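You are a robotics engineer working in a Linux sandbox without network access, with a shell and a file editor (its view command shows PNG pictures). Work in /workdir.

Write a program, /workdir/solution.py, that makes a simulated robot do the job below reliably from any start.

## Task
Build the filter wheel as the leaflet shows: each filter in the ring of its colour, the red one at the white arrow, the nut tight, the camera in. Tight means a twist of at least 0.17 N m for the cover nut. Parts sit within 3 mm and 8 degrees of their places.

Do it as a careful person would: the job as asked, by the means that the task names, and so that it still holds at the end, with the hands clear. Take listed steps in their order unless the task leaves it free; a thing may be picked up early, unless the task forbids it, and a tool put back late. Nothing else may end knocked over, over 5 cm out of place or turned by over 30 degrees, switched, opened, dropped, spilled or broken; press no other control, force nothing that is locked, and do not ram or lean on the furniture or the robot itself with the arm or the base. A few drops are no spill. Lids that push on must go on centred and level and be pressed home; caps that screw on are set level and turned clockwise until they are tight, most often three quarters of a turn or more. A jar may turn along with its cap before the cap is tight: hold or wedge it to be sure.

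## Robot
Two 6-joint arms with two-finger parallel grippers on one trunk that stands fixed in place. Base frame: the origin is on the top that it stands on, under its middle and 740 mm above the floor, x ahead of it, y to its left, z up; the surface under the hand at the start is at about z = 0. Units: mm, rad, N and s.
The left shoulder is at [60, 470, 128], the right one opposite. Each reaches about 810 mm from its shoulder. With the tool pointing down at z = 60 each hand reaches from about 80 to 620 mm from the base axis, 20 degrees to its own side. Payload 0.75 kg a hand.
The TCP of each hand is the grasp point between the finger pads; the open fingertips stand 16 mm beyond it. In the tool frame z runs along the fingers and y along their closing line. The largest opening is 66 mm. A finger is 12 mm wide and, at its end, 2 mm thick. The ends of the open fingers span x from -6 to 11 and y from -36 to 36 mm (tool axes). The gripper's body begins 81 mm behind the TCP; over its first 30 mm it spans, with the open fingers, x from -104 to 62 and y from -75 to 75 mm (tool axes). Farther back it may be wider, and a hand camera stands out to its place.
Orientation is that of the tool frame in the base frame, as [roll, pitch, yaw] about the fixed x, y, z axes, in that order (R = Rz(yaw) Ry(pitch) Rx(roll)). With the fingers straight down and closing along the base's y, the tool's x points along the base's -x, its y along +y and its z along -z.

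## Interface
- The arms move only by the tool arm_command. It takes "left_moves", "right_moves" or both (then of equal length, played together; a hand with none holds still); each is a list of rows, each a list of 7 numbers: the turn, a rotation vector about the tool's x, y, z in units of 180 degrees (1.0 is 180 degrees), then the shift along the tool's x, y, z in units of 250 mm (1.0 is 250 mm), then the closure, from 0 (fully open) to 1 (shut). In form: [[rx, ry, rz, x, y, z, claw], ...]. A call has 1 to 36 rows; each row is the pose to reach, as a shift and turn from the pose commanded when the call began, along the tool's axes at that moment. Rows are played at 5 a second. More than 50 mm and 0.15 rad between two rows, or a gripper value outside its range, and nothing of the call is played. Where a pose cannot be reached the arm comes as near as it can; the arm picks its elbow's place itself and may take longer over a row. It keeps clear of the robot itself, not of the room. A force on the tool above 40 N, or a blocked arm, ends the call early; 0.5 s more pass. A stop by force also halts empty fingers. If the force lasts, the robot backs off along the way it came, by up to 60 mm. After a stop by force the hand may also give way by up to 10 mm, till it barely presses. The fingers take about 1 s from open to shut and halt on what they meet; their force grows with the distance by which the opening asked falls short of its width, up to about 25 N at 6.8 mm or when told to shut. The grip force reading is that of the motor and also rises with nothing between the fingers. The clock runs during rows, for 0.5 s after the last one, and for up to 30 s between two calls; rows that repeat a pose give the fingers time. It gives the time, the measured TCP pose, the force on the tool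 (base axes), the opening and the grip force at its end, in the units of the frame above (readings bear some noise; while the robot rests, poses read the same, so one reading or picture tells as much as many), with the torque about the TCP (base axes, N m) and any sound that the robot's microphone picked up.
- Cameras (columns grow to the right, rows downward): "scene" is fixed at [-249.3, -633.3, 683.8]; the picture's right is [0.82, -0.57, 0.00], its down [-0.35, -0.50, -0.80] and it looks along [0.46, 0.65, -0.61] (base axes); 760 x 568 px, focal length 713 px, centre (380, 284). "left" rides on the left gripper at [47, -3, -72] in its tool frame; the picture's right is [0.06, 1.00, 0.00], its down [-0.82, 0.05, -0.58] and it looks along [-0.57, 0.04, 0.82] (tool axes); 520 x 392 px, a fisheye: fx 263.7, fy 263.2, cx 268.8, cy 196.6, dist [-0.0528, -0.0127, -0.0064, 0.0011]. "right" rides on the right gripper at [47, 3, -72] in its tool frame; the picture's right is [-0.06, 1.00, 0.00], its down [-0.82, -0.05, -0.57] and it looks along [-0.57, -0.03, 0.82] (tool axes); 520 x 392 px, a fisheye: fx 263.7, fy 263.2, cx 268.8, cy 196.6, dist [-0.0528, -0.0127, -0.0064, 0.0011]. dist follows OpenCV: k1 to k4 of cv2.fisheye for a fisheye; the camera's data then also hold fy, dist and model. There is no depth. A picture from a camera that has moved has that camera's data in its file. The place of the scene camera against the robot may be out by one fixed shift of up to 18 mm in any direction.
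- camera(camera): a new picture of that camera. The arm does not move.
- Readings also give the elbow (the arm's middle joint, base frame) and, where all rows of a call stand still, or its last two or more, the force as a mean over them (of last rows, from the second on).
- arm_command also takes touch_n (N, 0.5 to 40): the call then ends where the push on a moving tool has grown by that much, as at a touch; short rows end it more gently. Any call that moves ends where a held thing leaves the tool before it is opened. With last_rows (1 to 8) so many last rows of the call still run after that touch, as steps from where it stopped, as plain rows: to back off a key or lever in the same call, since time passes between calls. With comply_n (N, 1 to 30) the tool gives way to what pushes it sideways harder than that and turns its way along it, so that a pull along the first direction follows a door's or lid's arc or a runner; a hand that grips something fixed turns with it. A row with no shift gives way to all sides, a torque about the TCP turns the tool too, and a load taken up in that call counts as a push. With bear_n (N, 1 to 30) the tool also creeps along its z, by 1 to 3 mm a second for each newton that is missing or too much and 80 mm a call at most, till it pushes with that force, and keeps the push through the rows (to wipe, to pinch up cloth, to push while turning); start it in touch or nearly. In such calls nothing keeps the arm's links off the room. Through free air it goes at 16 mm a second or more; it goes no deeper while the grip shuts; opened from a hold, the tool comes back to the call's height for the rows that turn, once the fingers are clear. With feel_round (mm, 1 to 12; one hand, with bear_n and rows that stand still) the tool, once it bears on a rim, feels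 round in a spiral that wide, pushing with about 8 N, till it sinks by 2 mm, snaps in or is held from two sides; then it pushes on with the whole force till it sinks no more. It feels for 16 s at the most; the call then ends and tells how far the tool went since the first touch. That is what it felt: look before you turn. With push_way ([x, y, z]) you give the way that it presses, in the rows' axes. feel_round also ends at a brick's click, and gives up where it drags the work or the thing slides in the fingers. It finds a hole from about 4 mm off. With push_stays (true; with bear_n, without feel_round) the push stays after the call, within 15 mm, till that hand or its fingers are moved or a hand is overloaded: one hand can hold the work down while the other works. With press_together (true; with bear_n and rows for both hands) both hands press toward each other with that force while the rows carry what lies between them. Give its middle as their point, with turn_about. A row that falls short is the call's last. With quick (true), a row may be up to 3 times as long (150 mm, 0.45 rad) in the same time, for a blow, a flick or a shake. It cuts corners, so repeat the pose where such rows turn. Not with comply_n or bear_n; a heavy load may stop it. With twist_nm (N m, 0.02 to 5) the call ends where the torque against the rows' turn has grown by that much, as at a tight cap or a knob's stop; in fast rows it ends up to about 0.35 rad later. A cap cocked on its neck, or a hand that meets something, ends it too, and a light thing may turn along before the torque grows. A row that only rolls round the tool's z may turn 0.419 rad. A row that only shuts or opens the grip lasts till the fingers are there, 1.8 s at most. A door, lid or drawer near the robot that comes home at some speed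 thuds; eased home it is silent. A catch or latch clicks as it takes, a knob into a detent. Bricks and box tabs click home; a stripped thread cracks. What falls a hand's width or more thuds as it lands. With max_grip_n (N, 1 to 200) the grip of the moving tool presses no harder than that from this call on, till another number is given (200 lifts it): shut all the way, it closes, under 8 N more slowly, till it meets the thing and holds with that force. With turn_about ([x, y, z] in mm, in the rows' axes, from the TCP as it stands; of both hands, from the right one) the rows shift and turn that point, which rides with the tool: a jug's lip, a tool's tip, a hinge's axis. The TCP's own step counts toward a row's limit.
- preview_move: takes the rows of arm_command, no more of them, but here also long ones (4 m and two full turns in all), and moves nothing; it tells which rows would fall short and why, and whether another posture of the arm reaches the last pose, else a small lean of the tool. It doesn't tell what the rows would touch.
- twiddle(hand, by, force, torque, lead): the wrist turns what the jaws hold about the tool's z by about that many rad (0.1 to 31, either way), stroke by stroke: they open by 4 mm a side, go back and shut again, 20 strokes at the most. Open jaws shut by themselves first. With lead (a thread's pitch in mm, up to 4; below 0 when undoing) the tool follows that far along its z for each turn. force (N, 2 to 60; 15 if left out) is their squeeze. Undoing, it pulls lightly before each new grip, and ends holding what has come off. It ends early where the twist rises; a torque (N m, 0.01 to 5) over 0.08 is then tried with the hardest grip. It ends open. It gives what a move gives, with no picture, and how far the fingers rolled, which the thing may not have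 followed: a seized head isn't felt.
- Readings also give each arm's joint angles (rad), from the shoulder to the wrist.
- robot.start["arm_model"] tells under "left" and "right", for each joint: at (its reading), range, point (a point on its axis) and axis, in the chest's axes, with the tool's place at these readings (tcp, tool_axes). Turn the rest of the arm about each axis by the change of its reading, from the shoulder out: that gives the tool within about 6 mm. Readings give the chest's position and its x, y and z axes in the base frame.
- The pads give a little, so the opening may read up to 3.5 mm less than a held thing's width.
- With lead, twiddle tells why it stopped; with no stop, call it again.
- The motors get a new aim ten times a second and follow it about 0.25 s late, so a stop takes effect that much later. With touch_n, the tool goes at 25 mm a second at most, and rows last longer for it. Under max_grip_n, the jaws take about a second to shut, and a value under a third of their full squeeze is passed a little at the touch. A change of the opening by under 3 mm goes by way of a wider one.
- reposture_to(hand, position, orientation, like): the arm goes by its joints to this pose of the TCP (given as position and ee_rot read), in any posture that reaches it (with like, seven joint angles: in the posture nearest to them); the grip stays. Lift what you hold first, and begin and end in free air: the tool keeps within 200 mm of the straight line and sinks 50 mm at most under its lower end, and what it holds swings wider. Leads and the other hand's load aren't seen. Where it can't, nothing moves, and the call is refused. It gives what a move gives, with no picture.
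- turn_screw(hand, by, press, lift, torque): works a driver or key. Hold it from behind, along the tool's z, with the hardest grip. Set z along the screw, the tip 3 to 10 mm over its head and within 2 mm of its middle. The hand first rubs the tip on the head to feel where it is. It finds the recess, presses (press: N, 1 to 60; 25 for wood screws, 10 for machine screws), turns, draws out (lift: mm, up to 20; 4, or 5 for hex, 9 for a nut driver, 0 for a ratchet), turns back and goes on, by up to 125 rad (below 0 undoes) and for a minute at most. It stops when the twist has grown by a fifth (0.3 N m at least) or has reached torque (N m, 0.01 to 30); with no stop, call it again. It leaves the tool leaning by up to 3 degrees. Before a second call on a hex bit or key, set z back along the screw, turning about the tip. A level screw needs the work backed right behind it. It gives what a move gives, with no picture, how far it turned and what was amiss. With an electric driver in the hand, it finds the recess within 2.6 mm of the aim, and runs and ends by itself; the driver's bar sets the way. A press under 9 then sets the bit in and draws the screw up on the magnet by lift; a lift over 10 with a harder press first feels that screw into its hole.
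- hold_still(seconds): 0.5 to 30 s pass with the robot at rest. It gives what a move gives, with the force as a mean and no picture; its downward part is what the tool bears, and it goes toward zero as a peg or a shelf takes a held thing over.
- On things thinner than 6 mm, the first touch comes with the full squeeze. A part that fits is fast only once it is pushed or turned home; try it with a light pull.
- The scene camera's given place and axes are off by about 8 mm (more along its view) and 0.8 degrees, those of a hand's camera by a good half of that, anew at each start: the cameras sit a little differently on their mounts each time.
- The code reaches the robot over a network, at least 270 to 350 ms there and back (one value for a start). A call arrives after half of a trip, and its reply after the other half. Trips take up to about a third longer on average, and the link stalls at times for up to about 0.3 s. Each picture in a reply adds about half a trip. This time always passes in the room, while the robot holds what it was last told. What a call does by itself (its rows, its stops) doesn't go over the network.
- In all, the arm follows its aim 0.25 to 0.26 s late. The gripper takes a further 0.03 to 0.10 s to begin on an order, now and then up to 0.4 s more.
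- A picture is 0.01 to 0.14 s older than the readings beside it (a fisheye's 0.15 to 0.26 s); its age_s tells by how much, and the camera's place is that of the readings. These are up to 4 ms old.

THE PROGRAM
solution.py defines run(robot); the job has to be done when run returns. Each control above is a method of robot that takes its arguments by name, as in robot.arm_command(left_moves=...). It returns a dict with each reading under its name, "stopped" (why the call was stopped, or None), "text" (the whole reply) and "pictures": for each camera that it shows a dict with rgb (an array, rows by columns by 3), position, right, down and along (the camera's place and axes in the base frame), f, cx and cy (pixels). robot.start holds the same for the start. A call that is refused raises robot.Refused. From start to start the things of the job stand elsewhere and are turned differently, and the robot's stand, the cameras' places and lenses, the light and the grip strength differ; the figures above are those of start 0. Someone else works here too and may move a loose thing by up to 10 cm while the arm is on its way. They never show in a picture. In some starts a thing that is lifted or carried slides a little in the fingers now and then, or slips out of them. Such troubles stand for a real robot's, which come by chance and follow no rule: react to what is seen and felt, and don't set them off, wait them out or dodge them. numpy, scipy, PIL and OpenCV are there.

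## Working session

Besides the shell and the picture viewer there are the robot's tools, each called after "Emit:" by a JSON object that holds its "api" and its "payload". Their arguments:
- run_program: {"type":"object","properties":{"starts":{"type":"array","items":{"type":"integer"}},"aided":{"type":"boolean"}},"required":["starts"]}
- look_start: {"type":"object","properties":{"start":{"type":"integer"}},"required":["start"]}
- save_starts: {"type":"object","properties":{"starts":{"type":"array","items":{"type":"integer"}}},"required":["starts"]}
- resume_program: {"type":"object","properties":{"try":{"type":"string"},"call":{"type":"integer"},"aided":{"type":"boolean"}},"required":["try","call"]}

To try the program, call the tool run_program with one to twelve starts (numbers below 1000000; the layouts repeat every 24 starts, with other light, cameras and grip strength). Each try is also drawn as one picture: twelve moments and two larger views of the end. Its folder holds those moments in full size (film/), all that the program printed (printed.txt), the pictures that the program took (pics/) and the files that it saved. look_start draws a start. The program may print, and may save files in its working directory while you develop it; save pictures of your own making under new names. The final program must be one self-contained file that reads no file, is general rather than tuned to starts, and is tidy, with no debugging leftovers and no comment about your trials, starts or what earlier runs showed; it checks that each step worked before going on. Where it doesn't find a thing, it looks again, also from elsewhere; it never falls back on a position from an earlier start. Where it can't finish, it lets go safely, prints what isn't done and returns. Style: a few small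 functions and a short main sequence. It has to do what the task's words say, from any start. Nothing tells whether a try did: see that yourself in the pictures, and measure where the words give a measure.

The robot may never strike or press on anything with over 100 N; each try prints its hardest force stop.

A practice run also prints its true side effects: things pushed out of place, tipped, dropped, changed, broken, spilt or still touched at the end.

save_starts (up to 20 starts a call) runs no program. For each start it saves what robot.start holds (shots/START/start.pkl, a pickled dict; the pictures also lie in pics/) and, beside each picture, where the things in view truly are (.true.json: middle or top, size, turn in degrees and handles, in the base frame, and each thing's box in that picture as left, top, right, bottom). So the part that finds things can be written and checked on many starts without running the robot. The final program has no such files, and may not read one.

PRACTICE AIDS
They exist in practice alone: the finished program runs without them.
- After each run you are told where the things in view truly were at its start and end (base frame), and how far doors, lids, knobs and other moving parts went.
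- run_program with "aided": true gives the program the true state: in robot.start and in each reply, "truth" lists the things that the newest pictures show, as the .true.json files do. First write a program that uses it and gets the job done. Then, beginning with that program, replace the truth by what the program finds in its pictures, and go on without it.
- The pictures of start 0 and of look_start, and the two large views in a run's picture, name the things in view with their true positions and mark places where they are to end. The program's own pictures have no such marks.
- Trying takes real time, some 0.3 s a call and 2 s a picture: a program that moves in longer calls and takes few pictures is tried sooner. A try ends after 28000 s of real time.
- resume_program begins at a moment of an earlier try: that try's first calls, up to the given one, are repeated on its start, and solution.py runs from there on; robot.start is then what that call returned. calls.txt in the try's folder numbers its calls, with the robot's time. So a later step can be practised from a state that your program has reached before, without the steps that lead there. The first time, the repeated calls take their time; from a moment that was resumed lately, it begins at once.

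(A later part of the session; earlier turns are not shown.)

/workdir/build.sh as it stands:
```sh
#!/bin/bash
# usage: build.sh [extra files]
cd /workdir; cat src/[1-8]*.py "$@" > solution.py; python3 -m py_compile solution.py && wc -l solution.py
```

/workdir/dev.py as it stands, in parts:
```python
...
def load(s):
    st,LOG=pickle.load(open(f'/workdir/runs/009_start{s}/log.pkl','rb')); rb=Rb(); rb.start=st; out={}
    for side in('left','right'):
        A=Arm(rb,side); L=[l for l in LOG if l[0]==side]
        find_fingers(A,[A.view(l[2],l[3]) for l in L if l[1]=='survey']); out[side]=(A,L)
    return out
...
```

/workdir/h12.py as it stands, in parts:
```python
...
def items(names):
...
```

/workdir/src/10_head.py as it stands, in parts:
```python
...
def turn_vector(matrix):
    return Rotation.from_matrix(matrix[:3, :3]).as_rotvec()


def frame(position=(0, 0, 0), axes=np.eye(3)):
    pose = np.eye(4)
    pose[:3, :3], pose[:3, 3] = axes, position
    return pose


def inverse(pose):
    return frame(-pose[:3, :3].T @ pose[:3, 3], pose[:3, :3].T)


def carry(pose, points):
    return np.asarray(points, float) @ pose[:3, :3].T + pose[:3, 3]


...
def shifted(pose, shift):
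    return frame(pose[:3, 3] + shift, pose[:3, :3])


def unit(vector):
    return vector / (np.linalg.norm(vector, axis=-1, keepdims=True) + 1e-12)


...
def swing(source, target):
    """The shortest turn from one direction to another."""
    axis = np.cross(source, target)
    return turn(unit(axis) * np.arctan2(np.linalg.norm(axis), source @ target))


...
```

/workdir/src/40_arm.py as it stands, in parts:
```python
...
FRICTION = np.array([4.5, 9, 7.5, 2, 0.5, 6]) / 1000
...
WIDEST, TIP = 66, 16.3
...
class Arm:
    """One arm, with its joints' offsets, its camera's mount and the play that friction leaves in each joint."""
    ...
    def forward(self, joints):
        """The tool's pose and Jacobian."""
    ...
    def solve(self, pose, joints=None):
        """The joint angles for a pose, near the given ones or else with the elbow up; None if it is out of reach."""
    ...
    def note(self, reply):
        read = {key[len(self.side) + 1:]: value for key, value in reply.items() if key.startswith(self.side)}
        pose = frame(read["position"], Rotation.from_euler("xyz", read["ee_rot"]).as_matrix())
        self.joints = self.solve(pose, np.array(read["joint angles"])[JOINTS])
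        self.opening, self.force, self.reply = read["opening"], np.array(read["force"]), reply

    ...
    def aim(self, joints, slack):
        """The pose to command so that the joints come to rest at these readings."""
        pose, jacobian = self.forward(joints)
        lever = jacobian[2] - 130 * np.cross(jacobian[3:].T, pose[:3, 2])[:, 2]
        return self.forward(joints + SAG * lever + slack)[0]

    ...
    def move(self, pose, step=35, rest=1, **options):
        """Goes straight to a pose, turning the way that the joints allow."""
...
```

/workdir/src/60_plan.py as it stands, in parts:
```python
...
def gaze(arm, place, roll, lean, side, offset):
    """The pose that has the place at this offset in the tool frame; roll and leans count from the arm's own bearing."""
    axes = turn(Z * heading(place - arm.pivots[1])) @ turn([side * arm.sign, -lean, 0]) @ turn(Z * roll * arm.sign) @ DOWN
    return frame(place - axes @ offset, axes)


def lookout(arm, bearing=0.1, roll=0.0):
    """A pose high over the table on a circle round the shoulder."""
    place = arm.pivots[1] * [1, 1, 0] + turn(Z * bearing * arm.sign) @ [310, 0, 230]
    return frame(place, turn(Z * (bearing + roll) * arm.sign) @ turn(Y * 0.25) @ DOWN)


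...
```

```bash
cd /workdir && python3 - <<'E'
import pickle,numpy as np,glob
np.set_printoptions(suppress=True,precision=1,linewidth=200,floatmode='fixed',sign=' ')
L=pickle.load(open(sorted(glob.glob('runs/*_start20/steps.pkl'))[-1],'rb'))
e0=np.mean([l[1]-l[2] for l in L],0); print(e0*1e3)
f=lambda v:' '.join('%6.1f'%x for x in v)
for i in list(range(1,25))+list(range(70,88))+list(range(130,142)):
    a,b=L[i-1],L[i]; print(b[0],'%5.1f'%(b[3]-a[3]),f((b[1]-a[1])*1e3),'|',f((b[2]-a[2])*1e3),'|',f((b[1]-b[2]-e0)*1e3))
E
```

```text
[ 1.0 -0.0 -0.2  2.4 -1.8 -2.4]
1   1.3    1.7    7.4    3.0   -5.2    3.6    3.1 |    0.3    9.2   -1.0   -2.2    8.9    7.6 |    4.5    7.4   -3.3   -3.6   -1.4    3.3
0   1.2    0.0    0.0    0.0    0.0    0.0    0.0 |    0.2    0.6   -1.3    0.0    0.7    0.2 |    4.3    6.8   -2.0   -3.6   -2.1    3.1
0   1.3    0.0    0.0    0.0    0.0    0.0    0.0 |    0.2    0.6   -1.3    0.0    0.7    0.2 |    4.1    6.2   -0.7   -3.6   -2.8    2.9
1   1.3   -2.9    4.1    2.8    2.0   -0.4    3.4 |   -0.1    2.5    1.0   -2.7   -2.1   -1.7 |    1.3    7.7    1.2    1.0   -1.2    8.0
0   1.3    0.0    0.0    0.0    0.0    0.0    0.0 |    0.1    0.3   -0.5    0.0    0.2    0.1 |    1.2    7.4    1.8    1.0   -1.4    7.9
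0   1.3    0.0    0.0    0.0    0.0    0.0    0.0 |   -0.0    0.1    0.2    0.0   -0.3   -0.0 |    1.2    7.3    1.5    1.0   -1.1    7.9
1   1.3   -3.5   -3.2   -5.2    2.9   -0.3   -3.0 |   -0.4    0.7   -1.8    0.5   -0.3    3.5 |   -1.9    3.5   -1.9    3.4   -1.2    1.4
0   1.3    0.0    0.0    0.0    0.0    0.0    0.0 |   -0.1    0.5   -0.8   -0.0    0.3   -0.1 |   -1.8    3.0   -1.1    3.4   -1.5    1.5
0   1.3    0.0    0.0    0.0    0.0    0.0    0.0 |    0.1    0.3   -0.8    0.0    0.5    0.1 |   -1.9    2.7   -0.3    3.4   -2.0    1.4
1   1.3   -3.2   -3.6   -0.0   -1.0    4.7    6.5 |   -0.0    0.0   -0.0   -0.0    0.0    0.0 |   -5.1   -0.8   -0.4    2.4    2.8    7.9
0   1.3    0.0    0.0    0.0    0.0    0.0    0.0 |   -0.3   -0.2    0.0   -0.0    0.2   -0.3 |   -4.8   -0.6   -0.4    2.4    2.6    8.2
0   1.3    0.0    0.0    0.0    0.0    0.0    0.0 |    0.0   -0.5    0.5   -0.5   -0.9    1.1 |   -4.8   -0.1   -0.9    2.9    3.5    7.1
1   1.3  -12.4  -17.7   -1.7   -1.5   -0.3    0.0 |  -12.5   -2.5    0.7    2.6   -1.9    3.1 |   -4.7  -15.3   -3.3   -1.2    5.0    4.0
0   1.2    0.0    0.0    0.0    0.0    0.0    0.0 |   -0.6   -1.6    1.5    1.4   -1.9   -0.8 |   -4.1  -13.7   -4.8   -2.6    6.9    4.8
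0   1.4    0.0    0.0    0.0    0.0    0.0    0.0 |    0.1    0.1   -1.5   -0.0    1.4    0.1 |   -4.2  -13.8   -3.3   -2.6    5.5    4.7
1   1.3   13.6   -8.1   -3.2    8.6    1.5    3.1 |    4.9   -6.7   -2.0    2.7    7.2    6.6 |    4.5  -15.1   -4.6    3.3   -0.2    1.3
0   1.4    0.0    0.0    0.0    0.0    0.0    0.0 |    0.7    0.5   -2.1    0.0    1.6    0.7 |    3.9  -15.6   -2.5    3.3   -1.8    0.6
0   1.2    0.0    0.0    0.0    0.0    0.0    0.0 |    0.2   -1.2    1.5   -1.0   -2.1    0.4 |    3.7  -14.4   -4.0    4.3    0.3    0.3
1   1.3   -1.6  -11.7    2.2   -0.4   -6.2   -6.8 |   -0.2  -11.8    0.1    1.7   -7.6   -2.5 |    2.3  -14.3   -1.9    2.2    1.7   -4.0
0   1.2    0.0    0.0    0.0    0.0    0.0    0.0 |    0.0   -0.1   -0.8   -0.0    0.9    0.0 |    2.3  -14.2   -1.2    2.2    0.8   -4.0
0   1.3    0.0    0.0    0.0    0.0    0.0    0.0 |    0.6   -1.8    1.9    0.4   -1.4    0.5 |    1.7  -12.4   -3.0    1.8    2.2   -4.6
1   1.4    0.9   -3.6   -0.6   -0.4   -0.2   -4.5 |    0.2    0.4   -1.6   -0.2    4.9   -1.7 |    2.3  -16.4   -2.0    1.6   -2.9   -7.4
0   1.2    0.0    0.0    0.0    0.0    0.0    0.0 |    0.1    0.4   -2.6   -0.5    1.4    0.2 |    2.2  -16.7    0.7    2.1   -4.3   -7.5
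0   1.4    0.0    0.0    0.0    0.0    0.0    0.0 |   -0.6   -0.6   -0.4    1.8    0.0   -0.9 |    2.9  -16.2    1.1    0.4   -4.3   -6.7
1   1.2   -0.6  -10.1   -4.8    5.9   -0.3    1.8 |   -1.7    0.2   -0.3    4.5   -0.0    0.6 |   -4.5   -7.9   -5.0    1.2    1.8   -0.5
0   1.9    0.0    0.0    0.0    0.0    0.0    0.0 |   -0.8   -0.4   -0.7    1.8    0.2   -2.1 |   -3.7   -7.5   -4.3   -0.7    1.6    1.6
0   2.0    0.0    0.0    0.0    0.0    0.0    0.0 |   -0.4   -1.7    1.1   -0.9   -1.2   -0.3 |   -3.3   -5.8   -5.4    0.3    2.8    1.9
1   1.3    2.0   -2.3    3.7    0.9    1.1   -6.2 |   -0.3   -0.3   -0.2    0.0    0.5   -0.3 |   -1.1   -7.8   -1.5    1.2    3.4   -4.1
0   1.8    0.0    0.0    0.0    0.0    0.0    0.0 |    0.0   -0.1   -0.5   -0.1    0.6    2.0 |   -1.1   -7.7   -1.0    1.2    2.8   -6.1
0   1.9    0.0    0.0    0.0    0.0    0.0    0.0 |   -0.2    0.1   -0.8    0.0    0.7   -0.2 |   -0.9   -7.8   -0.2    1.2    2.1   -5.9
1   1.4    3.3   -3.5   -4.3   -4.5   -1.7   14.2 |    0.8   -0.7    0.5   -4.7    0.3    6.5 |    1.6  -10.5   -4.9    1.4    0.0    1.8
0   1.9    0.0    0.0    0.0    0.0    0.0    0.0 |   -0.6   -0.6   -1.0    1.8    0.7   -0.9 |    2.2   -9.9   -4.0   -0.4   -0.7    2.7
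0   1.8    0.0    0.0    0.0    0.0    0.0    0.0 |    0.5   -1.2    0.3   -1.0   -0.8    0.6 |    1.7   -8.7   -4.2    0.6    0.2    2.1
1   1.3   -7.2    3.8  -13.4   -0.3    3.7   -1.0 |   -0.2   -1.4   -9.4    1.1    4.4   -0.4 |   -5.4   -3.6   -8.2   -0.8   -0.6    1.5
0   1.9    0.0    0.0    0.0    0.0    0.0    0.0 |   -0.4    1.0   -3.2    0.0    2.3   -0.4 |   -5.0   -4.5   -5.0   -0.8   -2.8    1.9
0   1.9    0.0    0.0    0.0    0.0    0.0    0.0 |    0.8    0.9   -2.8   -1.9    0.6    1.1 |   -5.8   -5.5   -2.2    1.1   -3.4    0.8
1   1.4   -3.4    3.9   14.2    2.4    7.4    2.3 |   -5.3   -1.6   10.2    2.9   -3.3   -0.6 |   -3.9    0.1    1.8    0.6    7.3    3.8
0   1.9    0.0    0.0    0.0    0.0    0.0    0.0 |   -0.1    0.8   -1.4   -0.3    4.2    0.0 |   -3.8   -0.8    3.2    0.9    3.1    3.8
0   1.9    0.0    0.0    0.0    0.0    0.0    0.0 |   -0.2   -0.7    1.1    0.0   -0.4   -0.2 |   -3.6   -0.1    2.1    0.9    3.5    3.9
1   1.3   -2.7    0.1    5.1   -0.2   -1.7    1.7 |   -3.0   -0.1    0.5    0.9   -0.9    0.9 |   -3.3    0.1    6.6   -0.1    2.7    4.8
0   1.8    0.0    0.0    0.0    0.0    0.0    0.0 |   -0.6    0.7   -0.5    1.0    1.6   -0.7 |   -2.7   -0.6    7.2   -1.1    1.2    5.5
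0   2.0    0.0    0.0    0.0    0.0    0.0    0.0 |   -0.5   -0.8    1.9    0.0   -1.1   -0.5 |   -2.3    0.1    5.2   -1.1    2.3    5.9
1   1.3    2.0    3.8    0.2    0.3    7.3    0.1 |   -0.2    0.8   -1.3    0.8   -0.0    1.7 |   -1.4    7.5    4.6    0.5   -0.6    4.7
1   1.3   -1.9   -0.5    2.9   -5.2   -0.4    0.2 |   -0.6   -1.2    3.5   -3.6   -2.7   -0.3 |   -2.6    8.1    3.9   -1.1    1.7    5.2
1   1.3    8.5    1.0    9.7    2.2   -2.1   12.3 |    4.8    1.2    6.0   -1.0   -1.5   14.1 |    1.1    7.9    7.6    2.1    1.2    3.4
1   1.3   -3.1   -6.5    2.0   -2.4   -6.2    0.1 |   -0.6   -0.6    2.0    2.8   -0.5   -1.9 |   -1.5    2.0    7.6   -3.2   -4.5    5.5
1   1.3   -7.8   14.3    4.3   -4.2   -3.3   -2.3 |   -5.0    6.8    0.3   -2.6   -3.5    1.3 |   -4.2    9.6   11.6   -4.7   -4.3    1.9
1   1.3    0.6   -9.8   -3.9   -1.7   -1.2    7.3 |   -0.4    1.0    0.7   -5.5   -1.1    2.3 |   -3.2   -1.2    7.0   -1.0   -4.5    6.9
1   1.3    7.3    1.2    9.2   -6.1    3.6   -0.6 |    0.5   -0.8    8.8   -4.8   -2.0    1.2 |    3.6    0.9    7.4   -2.3    1.2    5.0
1   1.2    2.9   15.3  -17.0    1.2   -3.9    3.9 |    2.6   10.4   -8.1   -0.4    1.3    2.7 |    3.9    5.8   -1.5   -0.6   -4.0    6.2
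1   1.3   -6.5   -5.8    7.9    2.5    1.4   -6.4 |   -0.7    0.1   -0.2    1.8   -0.9   -1.0 |   -1.8   -0.2    6.6    0.0   -1.7    0.8
1   1.3   -1.7    7.5    4.9   -7.1    4.2    3.0 |    0.8   -0.9    5.3   -3.9    1.1    1.4 |   -4.3    8.2    6.1   -3.2    1.4    2.4
1   1.5    5.7   -4.7   11.6   -3.5    2.5   -3.8 |   -0.2    0.4   11.5   -2.0    5.2   -1.7 |    1.5    3.1    6.3   -4.8   -1.2    0.3
1   1.3    3.8    8.1   -4.2    1.0    0.0    8.5 |    0.2   -0.4    1.0   -2.0   -4.1    2.5 |    5.1   11.6    1.1   -1.7    2.9    6.3
```

```bash
cd /workdir && python3 - <<'E'
import pickle,numpy as np,glob
np.set_printoptions(suppress=True,precision=2,linewidth=200,floatmode='fixed',sign=' ')
L=pickle.load(open(sorted(glob.glob('runs/*_start20/steps.pkl'))[-1],'rb'))
J=np.array([l[5] for l in L])[:,[0,1,3,4,5,6]]; Q=np.array([l[2] for l in L]); C=np.array([l[1] for l in L])
print('ik-read',(Q-J).mean(0)*1e3,(Q-J).std(0)*1e3)
e0=np.mean(C-J,0)
f=lambda v:' '.join('%5.0f'%x for x in v)
for i in list(range(1,22))+list(range(130,150)):
    print(L[i][0],f((C[i]-C[i-1])*1e3),'|',f((J[i]-J[i-1])*1e3),'|',f((C[i]-J[i]-e0)*1e3),'|',f((Q[i]-J[i])*1e3))
st,LOG=pickle.load(open('runs/009_start25/log.pkl','rb'))
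print({k:v for k,v in LOG[3][2].items() if k!='rgb'}); print(st['text'][:900])
E
```

```text
ik-read [-0.50 -0.32 -0.01 -0.04  0.34 -0.53] [ 0.57  0.81  1.19  0.86  1.16  0.79]
1     2     7     3    -5     4     3 |     0     9    -2    -4     9     7 |     5     8    -4    -3    -1     4 |    -0    -0    -1     1     1    -0
0     0     0     0     0     0     0 |     0     1    -2     0     0     0 |     5     7    -2    -3    -1     4 |     0    -0    -0     1     2     0
0     0     0     0     0     0     0 |     0     0     0     0     0     0 |     5     7    -2    -3    -1     4 |     0     0    -1     1     3     0
1    -3     4     3     2    -0     3 |     0     2    -1    -1     2     0 |     2     9     2     0    -3     7 |     0     1     0    -1    -1    -2
0     0     0     0     0     0     0 |     0     2     0     0     0     0 |     2     7     2     0    -3     7 |     0    -1    -0    -1    -1    -1
0     0     0     0     0     0     0 |     0     0     0     0     0     0 |     2     7     2     0    -3     7 |     0    -1     0    -1    -2    -1
1    -3    -3    -5     3    -0    -3 |     0     0     0     0    -4     3 |    -2     4    -4     3     1     1 |    -0    -0    -2    -0     2    -1
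0     0     0     0     0     0     0 |     0     0     0     0     0     0 |    -2     4    -4     3     1     1 |    -0     0    -2    -0     2    -1
0     0     0     0     0     0     0 |     0     0    -2     0     0     0 |    -2     4    -2     3     1     1 |    -0     1    -1    -0     3    -1
1    -3    -4    -0    -1     5     7 |     0     0     0     0     2     0 |    -5     0    -2     2     3     8 |    -0     1    -1    -0     1    -1
0     0     0     0     0     0     0 |     0     0     0     0     0     0 |    -5     0    -2     2     3     8 |    -0     0    -1    -0     1    -1
0     0     0     0     0     0     0 |     0     0     0     0     0     0 |    -5     0    -2     2     3     8 |    -0    -0    -1    -1     0    -0
1   -12   -18    -2    -1    -0     0 |   -12    -2     0     3    -2     4 |    -5   -16    -3    -2     5     4 |    -1    -1     0    -1     0    -1
0     0     0     0     0     0     0 |     0    -2     0     0     0     0 |    -5   -14    -3    -2     5     4 |    -2    -0     2     0    -1    -2
0     0     0     0     0     0     0 |     0     0     0     0     0     0 |    -5   -14    -3    -2     5     4 |    -2    -0     0     0    -0    -2
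1    14    -8    -3     9     1     3 |     5    -7     0     2     5     5 |     3   -15    -6     4     2     2 |    -2     0    -2     1     2    -0
0     0     0     0     0     0     0 |     0     0    -2     0     0     0 |     3   -15    -4     4     2     2 |    -1     0    -2     1     4     1
0     0     0     0     0     0     0 |     0    -1     0     0     0     0 |     3   -14    -4     4     2     2 |    -1     0    -0    -0     2     1
1    -2   -12     2    -0    -6    -7 |     0   -11     0     2    -7     0 |     2   -14    -2     2     2    -5 |    -1    -0    -0    -0     1    -2
0     0     0     0     0     0     0 |     0    -2     0     0     0     0 |     2   -12    -2     2     2    -5 |    -1     1    -1    -0     2    -2
0     0     0     0     0     0     0 |     0     0     0     0     0     0 |     2   -12    -2     2     2    -5 |    -0    -0     1     0     0    -1
1     2     4     0     0     7     0 |    -1     0     0     0    -2     1 |    -1     8     3     1     2     5 |    -0     1    -2     0     3     0
1    -2    -1     3    -5    -0     0 |     0     0     0    -4     0     0 |    -3     8     6    -0     2     6 |    -1    -1     2     1     0    -0
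1     9     1    10     2    -2    12 |     5     0     9     0    -2    14 |     1     9     7     2     2     4 |    -1     1    -1    -0     1    -0
1    -3    -6     2    -2    -6     0 |     0     0     0     0     0     0 |    -2     2     9    -1    -5     4 |    -1    -0     1     2     0    -2
1    -8    14     4    -4    -3    -2 |    -5     7     2    -1    -5     0 |    -5    10    11    -4    -3     2 |    -1    -0    -1     1     2    -1
1     1   -10    -4    -2    -1     7 |     0     0     2    -6     0     2 |    -5    -0     5     0    -4     7 |    -2     1    -2     1     1    -0
1     7     1     9    -6     4    -1 |     0     0     7    -3    -2     0 |     3     1     7    -3     1     6 |    -1    -0    -0    -0     1     1
1     3    15   -17     1    -4     4 |     1    10    -7     0     0     4 |     5     6    -3    -1    -2     6 |     0     0    -1    -1     2    -0
1    -6    -6     8     2     1    -6 |     0     0     0     0     0     0 |    -2     1     5     1    -1    -0 |    -1     0    -2     1     1    -1
1    -2     7     5    -7     4     3 |     0     0     3    -2     2     0 |    -4     8     7    -4     1     3 |     0    -0     1    -1     0     0
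1     6    -5    12    -4     3    -4 |     0     0    12    -2     5    -2 |     2     3     7    -6    -1     1 |     0    -0     0    -1     0     0
1     4     8    -4     1     0     9 |     0     0     0    -1    -3     2 |     6    12     2    -4     2     8 |     0    -0     1    -2    -1     1
1     3   -13     7     4     8   -13 |     5     0     2     3    10    -6 |     4    -2     8    -3     0     1 |    -0    -0     0    -1    -0    -0
1    -3    12   -10    -4     1     8 |     0     4     0    -3     5     0 |     1     6    -3    -4    -4     9 |    -0    -1    -1    -2    -0     0
1    -3     3     5     7    -2     7 |     0     5    -2     1    -1    11 |    -2     4     4     2    -5     4 |    -1    -2     2     1    -1    -1
1    -4    -4     2     5     1    -7 |     0     0     0     0    -2     0 |    -7     0     6     7    -2    -2 |    -1    -2     2     1     1    -1
1     4     5     2    -2    -2   -12 |     0     0     0     4     0    -7 |    -2     5     7     1    -4    -7 |    -1    -2     3    -1    -1    -1
1     1    -0    -5     3    -7    -2 |     0     0     0     0    -4    -4 |    -1     5     2     4    -6    -6 |    -1    -1     1    -1    -0    -1
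1    -2    15   -11     1     4     4 |     0    12    -5     0     0     0 |    -3     8    -4     5    -3    -1 |    -1    -1     2     1    -0    -1
1     6   -14   -16     2    -5    -1 |    -1     0    -3     7   -12    -3 |     4    -6   -17     0     4     1 |    -0    -0    -0     1    -0    -1
{'position': array([ 212.10,  203.20,  310.40]), 'right': array([ 0.46, -0.89,  0.01]), 'down': array([-0.83, -0.42,  0.36]), 'along': array([-0.31, -0.17, -0.93]), 'f': 263.7, 'cx': 268.8, 'cy': 196.6, 'fy': 263.2, 'dist': array([-0.05, -0.01, -0.01,  0.00]), 'model': 'fisheye', 'age_s': 0.251}
clock: 0.0
left_position: [298.8, 293.1, 296.9]
left_ee_rot: [3.133, -0.014, -3.142]
left_force: [0.3, 0.0, -0.2]
left_ft_torque: [0.0, -0.02, -0.01]
left_opening: 66.0
left_grip_force: 0.1
left_joint angles: [0.637, -0.173, 0.0, 1.532, 0.0, 1.799, 0.635]
left_elbow: [66.1, 466.1, 434.2]
right_position: [287.5, -12.3, 216.7]
right_ee_rot: [-3.122, -0.011, -3.133]
right_force: [-0.5, 0.4, 0.0]
right_ft_torque: [0.0, -0.01, 0.01]
right_opening: 66.0
right_grip_force: 0.0
right_joint angles: [1.11, 0.644, 0.0, 0.642, 0.002, 1.878, 1.101]
right_elbow: [162.0, -265.9, 331.8]
chest position: [0.1, 0.1, 128.0]
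chest axes: [[1.0, 0.0004, 0.0], [-0.0004, 1.0, 0.0], [0.0, 0.0, 1.0]]
```

```bash
cd /workdir && cat > e9.py <<'E'
import pickle
def step(A, goal, F, soft, mode, rest=1):
    here = A.pose; tip = TIP * Z
    if mode == 'full':
        target = goal
    else:
        miss = carry(goal, tip) - carry(here, tip)
        if mode == 'pos': target = shifted(here, miss)
        if mode == 'wrist':
            wrist = carry(here, -200 * Z); dz = miss[2] * (abs(miss[2]) > 1.5)
            R = swing(here[:3, 2], unit(here[:3, 2] * 216 + miss * [1, 1, 0])) @ here[:3, :3]
            target = frame(wrist + dz * Z + R[:, 2] * 200, R)
        if mode == 'down':
            target = shifted(here, miss * Z)
    g = A.solve(target, A.joints); way = np.clip((g - A.joints) / soft, -1, 1)
    slack = A.slack + way ** 2 * (np.sign(way) * F - A.slack)
    row = inverse(A.aim(A.joints, A.slack)) @ A.aim(g, slack)
    row = [float(x) for x in [*turn_vector(row) / np.pi, *row[:3, 3] / 250, 0]]
    A.note(A.robot.arm_command(**{A.side + '_moves': [row] * (1 + rest)})); A.slack = slack
    return carry(A.pose, tip) - carry(goal, tip)
def run(robot):
    A = Arm(robot, 'right'); B = Arm(robot, 'left'); B.move(lookout(B))
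    rng = np.random.default_rng(1); out = {}
    V = [(1, .0012, 'full'), (.7, .0012, 'full'), (.7, .003, 'full'), (.7, .002, 'pos'), (.35, .002, 'pos'), (0, .002, 'pos'), (.7, .002, 'wrist'), (1, .002, 'wrist')]
    for k in range(7):
        for v in V:
            goal = gaze(A, np.array([265., -10, 150]) + rng.normal(0, 25, 3) * [1, 1, 0], rng.normal(0, .7), 0, 0, np.zeros(3))
            A.move(shifted(goal, 25 * Z), rest=0); A.move(goal, step=6); A.slack = np.clip(A.slack, -FRICTION * v[0], FRICTION * v[0])
            E = [carry(A.pose, TIP * Z) - carry(goal, TIP * Z)]
            for i in range(4): E.append(step(A, goal, FRICTION * v[0], v[1], v[2]))
            for i in range(3): E.append(step(A, shifted(goal, -3 * (i + 1) * Z), FRICTION * v[0], v[1], v[2]))
            out.setdefault(v, []).append(E)
    pickle.dump(out, open('steps.pkl', 'wb'))
def PLAYED(*a): pass
E
./build.sh e9.py
```

```text
788 solution.py
```

Emit:
{"api": "run_program", "payload": {"starts": [20,21], "aided": true}}

```text
start 20: the program crashed; ended at 679 s after 451 calls; force stops 0; side effects: none; picture: runs/013_start20/film.png
truly, at the start (base frame, mm): filter disc middle [285.0, 227.0, 20.0], turned -40.0 degrees; red filter middle [262.0, 511.0, 6.0], turned -60.0 degrees; yellow filter middle [57.0, 273.0, 6.0], turned -136.0 degrees; green filter middle [320.0, 340.0, 15.0], turned -90.0 degrees; blue filter middle [253.0, 338.0, 15.0], turned -90.0 degrees; purple filter middle [263.0, 395.0, 15.0], turned 54.0 degrees; wheel cover middle [269.0, -118.0, 25.0], turned -90.0 degrees; planet camera middle [262.0, -349.0, 20.0], turned -171.0 degrees; cover nut middle [182.0, -268.0, 17.0], turned -87.0 degrees; red plug middle [376.0, -491.0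, 7.0], turned -90.0 degrees; yellow plug middle [377.0, -430.0, 7.0], turned -90.0 degrees; red plug middle [376.0, -555.0, 7.0], turned -90.0 degrees; yellow plug middle [377.0, -366.0, 7.0], turned -90.0 degrees; green plug middle [378.0, -616.0, 7.0], turned -90.0 degrees; red lead middle [263.0, -523.0, 3.0]; yellow lead middle [263.0, -398.0, 3.0]
truly, at the end (base frame, mm): filter disc middle [285.0, 227.0, 20.0], turned -40.0 degrees; red filter middle [262.0, 511.0, 6.0], turned -60.0 degrees; yellow filter middle [57.0, 273.0, 6.0], turned -136.0 degrees; green filter middle [320.0, 340.0, 15.0], turned -90.0 degrees; blue filter middle [253.0, 338.0, 15.0], turned -90.0 degrees; purple filter middle [263.0, 395.0, 15.0], turned 54.0 degrees; wheel cover middle [269.0, -118.0, 25.0], turned -90.0 degrees; planet camera middle [262.0, -349.0, 20.0], turned -171.0 degrees; cover nut middle [182.0, -268.0, 17.0], turned -87.0 degrees; wheel housing middle [264.0, 60.0, 39.0], turned -90.0 degrees; filter wheel board middle [265.0, 60.0, 5.0], turned -90.0 degrees; filter wheel leaflet middle [496.0, 192.0, 133.0], turned -93.0 degrees; yellow plug middle [377.0, -366.0, 7.0], turned -90.0 degrees; yellow lead middle [263.0, -398.0, 3.0]
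Traceback (most recent call last):
  File "solution.py", line 782, in run
    A.move(shifted(goal, 25 * Z), rest=0); A.move(goal, step=6); A.slack = np.clip(A.slack, -FRICTION * v[0], FRICTION * v[0])
    ~~~~~~^^^^^^^^^^^^^^^^^^^^^^^^^^^^^^^
  File "solution.py", line 455, in move
    raise Trouble("a pose is out of reach")
<run_path>.Trouble: a pose is out of reach

start 21: the program crashed; ended at 648 s after 451 calls; force stops 0; side effects: none; picture: runs/013_start21/film.png
truly, at the start (base frame, mm): filter disc middle [285.0, 177.0, 20.0], turned -40.0 degrees; red filter middle [219.0, 379.0, 12.0], turned 35.0 degrees; yellow filter middle [156.0, 252.0, 11.0], turned 69.0 degrees; green filter middle [320.0, 290.0, 15.0], turned -90.0 degrees; blue filter middle [253.0, 288.0, 15.0], turned -90.0 degrees; purple filter middle [420.0, 440.0, 6.0], turned 41.0 degrees; wheel cover middle [269.0, -168.0, 25.0], turned -90.0 degrees; planet camera middle [309.0, -393.0, 19.0], turned -177.0 degrees; cover nut middle [194.0, -339.0, 17.0], turned 143.0 degrees; filter wheel leaflet middle [508.0, -10.0, 133.0], turned -91.0 degrees; wheel housing middle [264.0, 10.0, 39.0], turned -90.0 degrees; filter wheel board middle [265.0, 10.0, 5.0], turned -90.0 degrees; yellow plug middle [377.0, -416.0, 7.0], turned -85.0 degrees; yellow lead middle [263.0, -449.0, 3.0]
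truly, at the end (base frame, mm): filter disc middle [285.0, 177.0, 20.0], turned -40.0 degrees; red filter middle [219.0, 379.0, 12.0], turned 35.0 degrees; yellow filter middle [156.0, 252.0, 11.0], turned 69.0 degrees; green filter middle [320.0, 290.0, 15.0], turned -90.0 degrees; blue filter middle [253.0, 288.0, 15.0], turned -90.0 degrees; purple filter middle [420.0, 440.0, 6.0], turned 41.0 degrees; wheel cover middle [269.0, -168.0, 25.0], turned -90.0 degrees; planet camera middle [309.0, -393.0, 19.0], turned -177.0 degrees; wheel housing middle [264.0, 10.0, 39.0], turned -90.0 degrees; filter wheel board middle [265.0, 10.0, 5.0], turned -90.0 degrees; filter wheel leaflet middle [508.0, -10.0, 133.0], turned -91.0 degrees; yellow plug middle [377.0, -416.0, 7.0], turned -85.0 degrees
Traceback (most recent call last):
  File "solution.py", line 782, in run
    A.move(shifted(goal, 25 * Z), rest=0); A.move(goal, step=6); A.slack = np.clip(A.slack, -FRICTION * v[0], FRICTION * v[0])
    ~~~~~~^^^^^^^^^^^^^^^^^^^^^^^^^^^^^^^
  File "solution.py", line 455, in move
    raise Trouble("a pose is out of reach")
<run_path>.Trouble: a pose is out of reach
```

```bash
cd /workdir && cat > k4.py <<'E'
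import pickle,numpy as np,glob
np.set_printoptions(suppress=True,precision=2,linewidth=200,floatmode='fixed',sign=' ')
fs=sorted(glob.glob('runs/*/steps.pkl')); D=[pickle.load(open(f,'rb')) for f in fs if f[:8]==fs[-1][:8]]
for v in D[0]:
    E=np.vstack([np.array(d[v]) for d in D]); print(str(v).ljust(26),'xy',np.sqrt((E[...,:2]**2).sum(-1).mean(0)),'z',np.sqrt((E[...,2]**2).mean(0)))
E
python3 k4.py
```

```text
Traceback (most recent call last):
  File "/workdir/k4.py", line 5, in <module>
    E=np.vstack([np.array(d[v]) for d in D]); print(str(v).ljust(26),'xy',np.sqrt((E[...,:2]**2).sum(-1).mean(0)),'z',np.sqrt((E[...,2]**2).mean(0)))
                          ~^^^
TypeError: list indices must be integers or slices, not tuple
```

```bash
cd /workdir && sed -i 's/np.array(\[265., -10, 150\]) + rng.normal(0, 25, 3)/np.array([255., -30, 110]) + rng.uniform(-25, 25, 3)/' e9.py && ./build.sh e9.py
```

```text
788 solution.py
```

Emit:
{"api": "run_program", "payload": {"starts": [20,21], "aided": true}}

```text
start 20: the program ran to its end; ended at 756 s after 505 calls; force stops 0; side effects: none; picture: runs/014_start20/film.png
truly, at the start (base frame, mm): filter disc middle [285.0, 227.0, 20.0], turned -40.0 degrees; red filter middle [262.0, 511.0, 6.0], turned -60.0 degrees; yellow filter middle [57.0, 273.0, 6.0], turned -136.0 degrees; green filter middle [320.0, 340.0, 15.0], turned -90.0 degrees; blue filter middle [253.0, 338.0, 15.0], turned -90.0 degrees; purple filter middle [263.0, 395.0, 15.0], turned 54.0 degrees; wheel cover middle [269.0, -118.0, 25.0], turned -90.0 degrees; planet camera middle [262.0, -349.0, 20.0], turned -171.0 degrees; cover nut middle [182.0, -268.0, 17.0], turned -87.0 degrees; red plug middle [376.0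, -491.0, 7.0], turned -90.0 degrees; yellow plug middle [377.0, -430.0, 7.0], turned -90.0 degrees; red plug middle [376.0, -555.0, 7.0], turned -90.0 degrees; yellow plug middle [377.0, -366.0, 7.0], turned -90.0 degrees; green plug middle [378.0, -616.0, 7.0], turned -90.0 degrees; red lead middle [263.0, -523.0, 3.0]; yellow lead middle [263.0, -398.0, 3.0]
truly, at the end (base frame, mm): filter disc middle [285.0, 227.0, 20.0], turned -40.0 degrees; red filter middle [262.0, 511.0, 6.0], turned -60.0 degrees; yellow filter middle [57.0, 273.0, 6.0], turned -136.0 degrees; green filter middle [320.0, 340.0, 15.0], turned -90.0 degrees; blue filter middle [253.0, 338.0, 15.0], turned -90.0 degrees; purple filter middle [263.0, 395.0, 15.0], turned 54.0 degrees; wheel cover middle [269.0, -118.0, 25.0], turned -90.0 degrees; planet camera middle [262.0, -349.0, 20.0], turned -171.0 degrees; cover nut middle [182.0, -268.0, 17.0], turned -87.0 degrees; wheel housing middle [264.0, 60.0, 39.0], turned -90.0 degrees; filter wheel board middle [265.0, 60.0, 5.0], turned -90.0 degrees; filter wheel leaflet middle [496.0, 192.0, 133.0], turned -93.0 degrees; yellow plug middle [377.0, -366.0, 7.0], turned -90.0 degrees; yellow lead middle [263.0, -398.0, 3.0]

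start 21: the program ran to its end; ended at 722 s after 505 calls; force stops 0; side effects: none; picture: runs/014_start21/film.png
truly, at the start (base frame, mm): filter disc middle [285.0, 177.0, 20.0], turned -40.0 degrees; red filter middle [219.0, 379.0, 12.0], turned 35.0 degrees; yellow filter middle [156.0, 252.0, 11.0], turned 69.0 degrees; green filter middle [320.0, 290.0, 15.0], turned -90.0 degrees; blue filter middle [253.0, 288.0, 15.0], turned -90.0 degrees; purple filter middle [420.0, 440.0, 6.0], turned 41.0 degrees; wheel cover middle [269.0, -168.0, 25.0], turned -90.0 degrees; planet camera middle [309.0, -393.0, 19.0], turned -177.0 degrees; cover nut middle [194.0, -339.0, 17.0], turned 143.0 degrees; filter wheel leaflet middle [508.0, -10.0, 133.0], turned -91.0 degrees; wheel housing middle [264.0, 10.0, 39.0], turned -90.0 degrees; filter wheel board middle [265.0, 10.0, 5.0], turned -90.0 degrees; yellow plug middle [377.0, -416.0, 7.0], turned -85.0 degrees; yellow lead middle [263.0, -449.0, 3.0]
truly, at the end (base frame, mm): filter disc middle [285.0, 177.0, 20.0], turned -40.0 degrees; red filter middle [219.0, 379.0, 12.0], turned 35.0 degrees; yellow filter middle [156.0, 252.0, 11.0], turned 69.0 degrees; green filter middle [320.0, 290.0, 15.0], turned -90.0 degrees; blue filter middle [253.0, 288.0, 15.0], turned -90.0 degrees; purple filter middle [420.0, 440.0, 6.0], turned 41.0 degrees; wheel cover middle [269.0, -168.0, 25.0], turned -90.0 degrees; planet camera middle [309.0, -393.0, 19.0], turned -177.0 degrees; wheel housing middle [264.0, 10.0, 39.0], turned -90.0 degrees; filter wheel board middle [265.0, 10.0, 5.0], turned -90.0 degrees; filter wheel leaflet middle [508.0, -10.0, 133.0], turned -91.0 degrees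; yellow plug middle [377.0, -416.0, 7.0], turned -85.0 degrees
```

```bash
cd /workdir && python3 k4.py
```

```text
(1, 0.0012, 'full')        xy [ 1.09  1.07  1.05  1.15  0.88  0.97  1.06  0.90] z [ 2.21  2.06  1.33  1.10  0.96  1.12  1.37  0.88]
(0.7, 0.0012, 'full')      xy [ 1.30  1.20  1.30  0.81  1.37  1.51  1.15  0.89] z [ 2.52  1.23  1.06  1.41  0.91  1.13  1.41  1.46]
(0.7, 0.003, 'full')       xy [ 1.32  1.15  1.28  1.28  0.82  1.15  1.23  1.07] z [ 2.95  0.89  1.50  1.37  1.45  1.37  1.49  1.86]
(0.7, 0.002, 'pos')        xy [ 1.55  0.97  1.03  1.14  0.88  1.27  0.97  0.89] z [ 2.21  1.64  1.68  1.37  1.58  1.50  1.70  1.00]
(0.35, 0.002, 'pos')       xy [ 1.35  1.25  1.11  1.05  1.15  1.10  1.70  0.80] z [ 2.81  0.87  1.57  1.22  0.89  1.36  1.58  1.18]
(0, 0.002, 'pos')          xy [ 1.18  0.83  1.15  1.80  1.45  1.81  1.87  1.47] z [ 2.93  1.30  1.74  1.79  1.88  2.66  2.42  1.77]
(0.7, 0.002, 'wrist')      xy [ 1.13  0.53  0.75  0.97  0.90  0.77  1.49  0.89] z [ 1.76  0.89  1.46  1.64  1.72  1.15  2.15  1.04]
(1, 0.002, 'wrist')        xy [ 1.29  0.90  0.77  0.92  0.75  1.12  0.98  0.98] z [ 2.57  0.73  1.58  1.10  1.00  1.19  1.32  0.76]
```

```bash
cd /workdir && cat > e9.py <<'E'
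import pickle
def step(A, goal, F, keep, mode):
    tip = TIP * Z; anchor = A.joints + keep * (A.goal - A.joints); here = A.forward(anchor)[0]
    miss = carry(goal, tip) - carry(here, tip)
    if mode == 'full': target = goal
    if mode == 'pos': target = shifted(here, miss)
    if mode == 'wrist':
        wrist = carry(here, -200 * Z); dz = miss[2] * (abs(miss[2]) > 1.5)
        R = swing(here[:3, 2], unit(here[:3, 2] * 216 + miss * [1, 1, 0])) @ here[:3, :3]
        target = frame(wrist + dz * Z + R[:, 2] * 200, R)
    g = A.solve(target, anchor); way = np.clip((g - anchor) / 0.0012, -1, 1)
    slack = A.slack + way ** 2 * (np.sign(way) * F - A.slack)
    row = inverse(A.aim(anchor, A.slack)) @ A.aim(g, slack)
    row = [float(x) for x in [*turn_vector(row) / np.pi, *row[:3, 3] / 250, 0]]
    A.note(A.robot.arm_command(**{A.side + '_moves': [row] * 2})); A.slack = slack; A.goal = g
    return carry(A.pose, tip) - carry(goal, tip)
def run(robot):
    A = Arm(robot, 'right'); B = Arm(robot, 'left'); B.move(lookout(B))
    rng = np.random.default_rng(1); out = {}
    V = [(1, .5, 1, 'full'), (1, .5, .6, 'full'), (1, .5, 1, 'pos'), (1, .4, 1, 'wrist'), (1, .4, .6, 'wrist'), (1, 0, 1, 'wrist')]
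    for k in range(9):
        for v in V:
            goal = gaze(A, np.array([255., -30, 110]) + rng.uniform(-25, 25, 3) * [1, 1, 0], rng.normal(0, .7), 0, 0, np.zeros(3))
            A.move(shifted(goal, 25 * Z), rest=0); A.move(shifted(goal, 8 * Z), step=6); A.move(goal, step=4); A.goal = A.solve(goal)
            E = [carry(A.pose, TIP * Z) - carry(goal, TIP * Z)]
            for i in range(3): E.append(step(A, goal, FRICTION * v[0], v[1], v[3]))
            for i in range(4): E.append(step(A, shifted(goal, -3 * (i + 1) * Z), FRICTION * v[0], v[2], v[3]))
            out.setdefault(v, []).append(E)
    pickle.dump(out, open('steps.pkl', 'wb'))
def PLAYED(*a): pass
E
./build.sh e9.py
```

```text
784 solution.py
```

Emit:
{"api": "run_program", "payload": {"starts": [20,21], "aided": true}}

```text
start 20: the program ran to its end; ended at 809 s after 541 calls; force stops 0; side effects: none; picture: runs/015_start20/film.png
truly, at the start (base frame, mm): filter disc middle [285.0, 227.0, 20.0], turned -40.0 degrees; red filter middle [262.0, 511.0, 6.0], turned -60.0 degrees; yellow filter middle [57.0, 273.0, 6.0], turned -136.0 degrees; green filter middle [320.0, 340.0, 15.0], turned -90.0 degrees; blue filter middle [253.0, 338.0, 15.0], turned -90.0 degrees; purple filter middle [263.0, 395.0, 15.0], turned 54.0 degrees; wheel cover middle [269.0, -118.0, 25.0], turned -90.0 degrees; planet camera middle [262.0, -349.0, 20.0], turned -171.0 degrees; cover nut middle [182.0, -268.0, 17.0], turned -87.0 degrees; red plug middle [376.0, -491.0, 7.0], turned -90.0 degrees; yellow plug middle [377.0, -430.0, 7.0], turned -90.0 degrees; red plug middle [376.0, -555.0, 7.0], turned -90.0 degrees; yellow plug middle [377.0, -366.0, 7.0], turned -90.0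 degrees; green plug middle [378.0, -616.0, 7.0], turned -90.0 degrees; red lead middle [263.0, -523.0, 3.0]; yellow lead middle [263.0, -398.0, 3.0]
truly, at the end (base frame, mm): filter disc middle [285.0, 227.0, 20.0], turned -40.0 degrees; red filter middle [262.0, 511.0, 6.0], turned -60.0 degrees; yellow filter middle [57.0, 273.0, 6.0], turned -136.0 degrees; green filter middle [320.0, 340.0, 15.0], turned -90.0 degrees; blue filter middle [253.0, 338.0, 15.0], turned -90.0 degrees; purple filter middle [263.0, 395.0, 15.0], turned 54.0 degrees; wheel cover middle [269.0, -118.0, 25.0], turned -90.0 degrees; planet camera middle [262.0, -349.0, 20.0], turned -171.0 degrees; cover nut middle [182.0, -268.0, 17.0], turned -87.0 degrees; wheel housing middle [264.0, 60.0, 39.0], turned -90.0 degrees; filter wheel board middle [265.0, 60.0, 5.0], turned -90.0 degrees; filter wheel leaflet middle [496.0, 192.0, 133.0], turned -93.0 degrees; yellow plug middle [377.0, -366.0, 7.0], turned -90.0 degrees; yellow lead middle [263.0, -398.0, 3.0]; yellow plug middle [377.0, -430.0, 7.0], turned -90.0 degrees

start 21: the program ran to its end; ended at 772 s after 541 calls; force stops 0; side effects: none; picture: runs/015_start21/film.png
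truly, at the start (base frame, mm): filter disc middle [285.0, 177.0, 20.0], turned -40.0 degrees; red filter middle [219.0, 379.0, 12.0], turned 35.0 degrees; yellow filter middle [156.0, 252.0, 11.0], turned 69.0 degrees; green filter middle [320.0, 290.0, 15.0], turned -90.0 degrees; blue filter middle [253.0, 288.0, 15.0], turned -90.0 degrees; purple filter middle [420.0, 440.0, 6.0], turned 41.0 degrees; wheel cover middle [269.0, -168.0, 25.0], turned -90.0 degrees; planet camera middle [309.0, -393.0, 19.0], turned -177.0 degrees; cover nut middle [194.0, -339.0, 17.0], turned 143.0 degrees; filter wheel leaflet middle [508.0, -10.0, 133.0], turned -91.0 degrees; wheel housing middle [264.0, 10.0, 39.0], turned -90.0 degrees; filter wheel board middle [265.0, 10.0, 5.0], turned -90.0 degrees; yellow plug middle [377.0, -416.0, 7.0], turned -85.0 degrees; yellow lead middle [263.0, -449.0, 3.0]
truly, at the end (base frame, mm): filter disc middle [285.0, 177.0, 20.0], turned -40.0 degrees; red filter middle [219.0, 379.0, 12.0], turned 35.0 degrees; yellow filter middle [156.0, 252.0, 11.0], turned 69.0 degrees; green filter middle [320.0, 290.0, 15.0], turned -90.0 degrees; blue filter middle [253.0, 288.0, 15.0], turned -90.0 degrees; purple filter middle [420.0, 440.0, 6.0], turned 41.0 degrees; wheel cover middle [269.0, -168.0, 25.0], turned -90.0 degrees; planet camera middle [309.0, -393.0, 19.0], turned -177.0 degrees; wheel housing middle [264.0, 10.0, 39.0], turned -90.0 degrees; filter wheel board middle [265.0, 10.0, 5.0], turned -90.0 degrees; filter wheel leaflet middle [508.0, -10.0, 133.0], turned -91.0 degrees; yellow plug middle [377.0, -416.0, 7.0], turned -85.0 degrees; yellow lead middle [263.0, -449.0, 3.0]
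```

```bash
cd /workdir && python3 k4.py; sed -n '/===== disc/,$p' runs/011_start2/log.txt | head -12 | cut -c1-200
```

```text
(1, 0.5, 1, 'full')        xy [ 0.92  0.81  1.04  0.87  0.93  0.87  0.81  0.83] z [ 1.19  1.35  1.04  1.39  1.34  1.10  1.16  1.42]
(1, 0.5, 0.6, 'full')      xy [ 1.02  0.96  1.12  0.81  0.93  1.01  0.86  0.92] z [ 1.71  1.57  1.40  0.90  1.08  0.62  1.11  1.09]
(1, 0.5, 1, 'pos')         xy [ 1.07  1.05  0.82  0.68  0.88  0.93  0.83  0.82] z [ 1.48  1.05  1.07  0.79  1.11  0.91  0.93  1.12]
(1, 0.4, 1, 'wrist')       xy [ 1.03  0.76  0.75  0.71  0.94  1.04  1.12  1.13] z [ 1.65  1.32  1.53  1.30  0.95  1.38  1.65  1.49]
(1, 0.4, 0.6, 'wrist')     xy [ 1.05  0.91  0.86  0.82  0.70  0.64  0.63  0.61] z [ 1.57  1.38  1.76  1.22  0.90  1.38  1.21  1.02]
(1, 0, 1, 'wrist')         xy [ 1.03  0.64  0.90  1.05  1.00  1.31  1.19  1.11] z [ 0.77  1.12  1.25  1.44  1.27  1.80  1.85  2.05]
  73  154 ===== disc
  79  191 housing refit 0.86 [-0.1  0.1 -0.2 -0.3 -0.1  0.1] ([265.0, -40.0, 39.0], -90.0, 0, [9.0, 68.0])
  85  201 seen 0.82 err [ 0.8 -0.8  1.1] tilt 0.4/0
  85  201 cost 4.2 lean 0.0
  88  209 hover 0.57 err [29.8 -6.7  1.1] tilt 0.5/0
 102  229 at grip [-1.1  0.7 -1.1  0.1  0.2  0.1]
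 103  230 gripped 0.0 23.3
 105  232 in hand disc 0.09 [ 0.1 -0.2  0.4  0.1 -4.4 -0.6] open 0.0
 109  238 in hand disc 0.03 [ 0.7 -0.   0.2  0.1 -2.4 -1.2] open 0.0
 118  250 over seat [ 1.  -1.1 61.7 -0.6 -0.3 -0.1] [-1.1  2.5 -1. ]
 119  250 ([256.0, 134.0, 20.0], -40.0, 0, [9.0, 30.0]) ([265.0, -40.0, 39.0], -90.0, 0, [9.0, 68.0])
 120  252   h 51.7 [-1.2 -1.7 52.8 -0.3  0.2  0.1] [ 3.6 -6.7  1.4]
```

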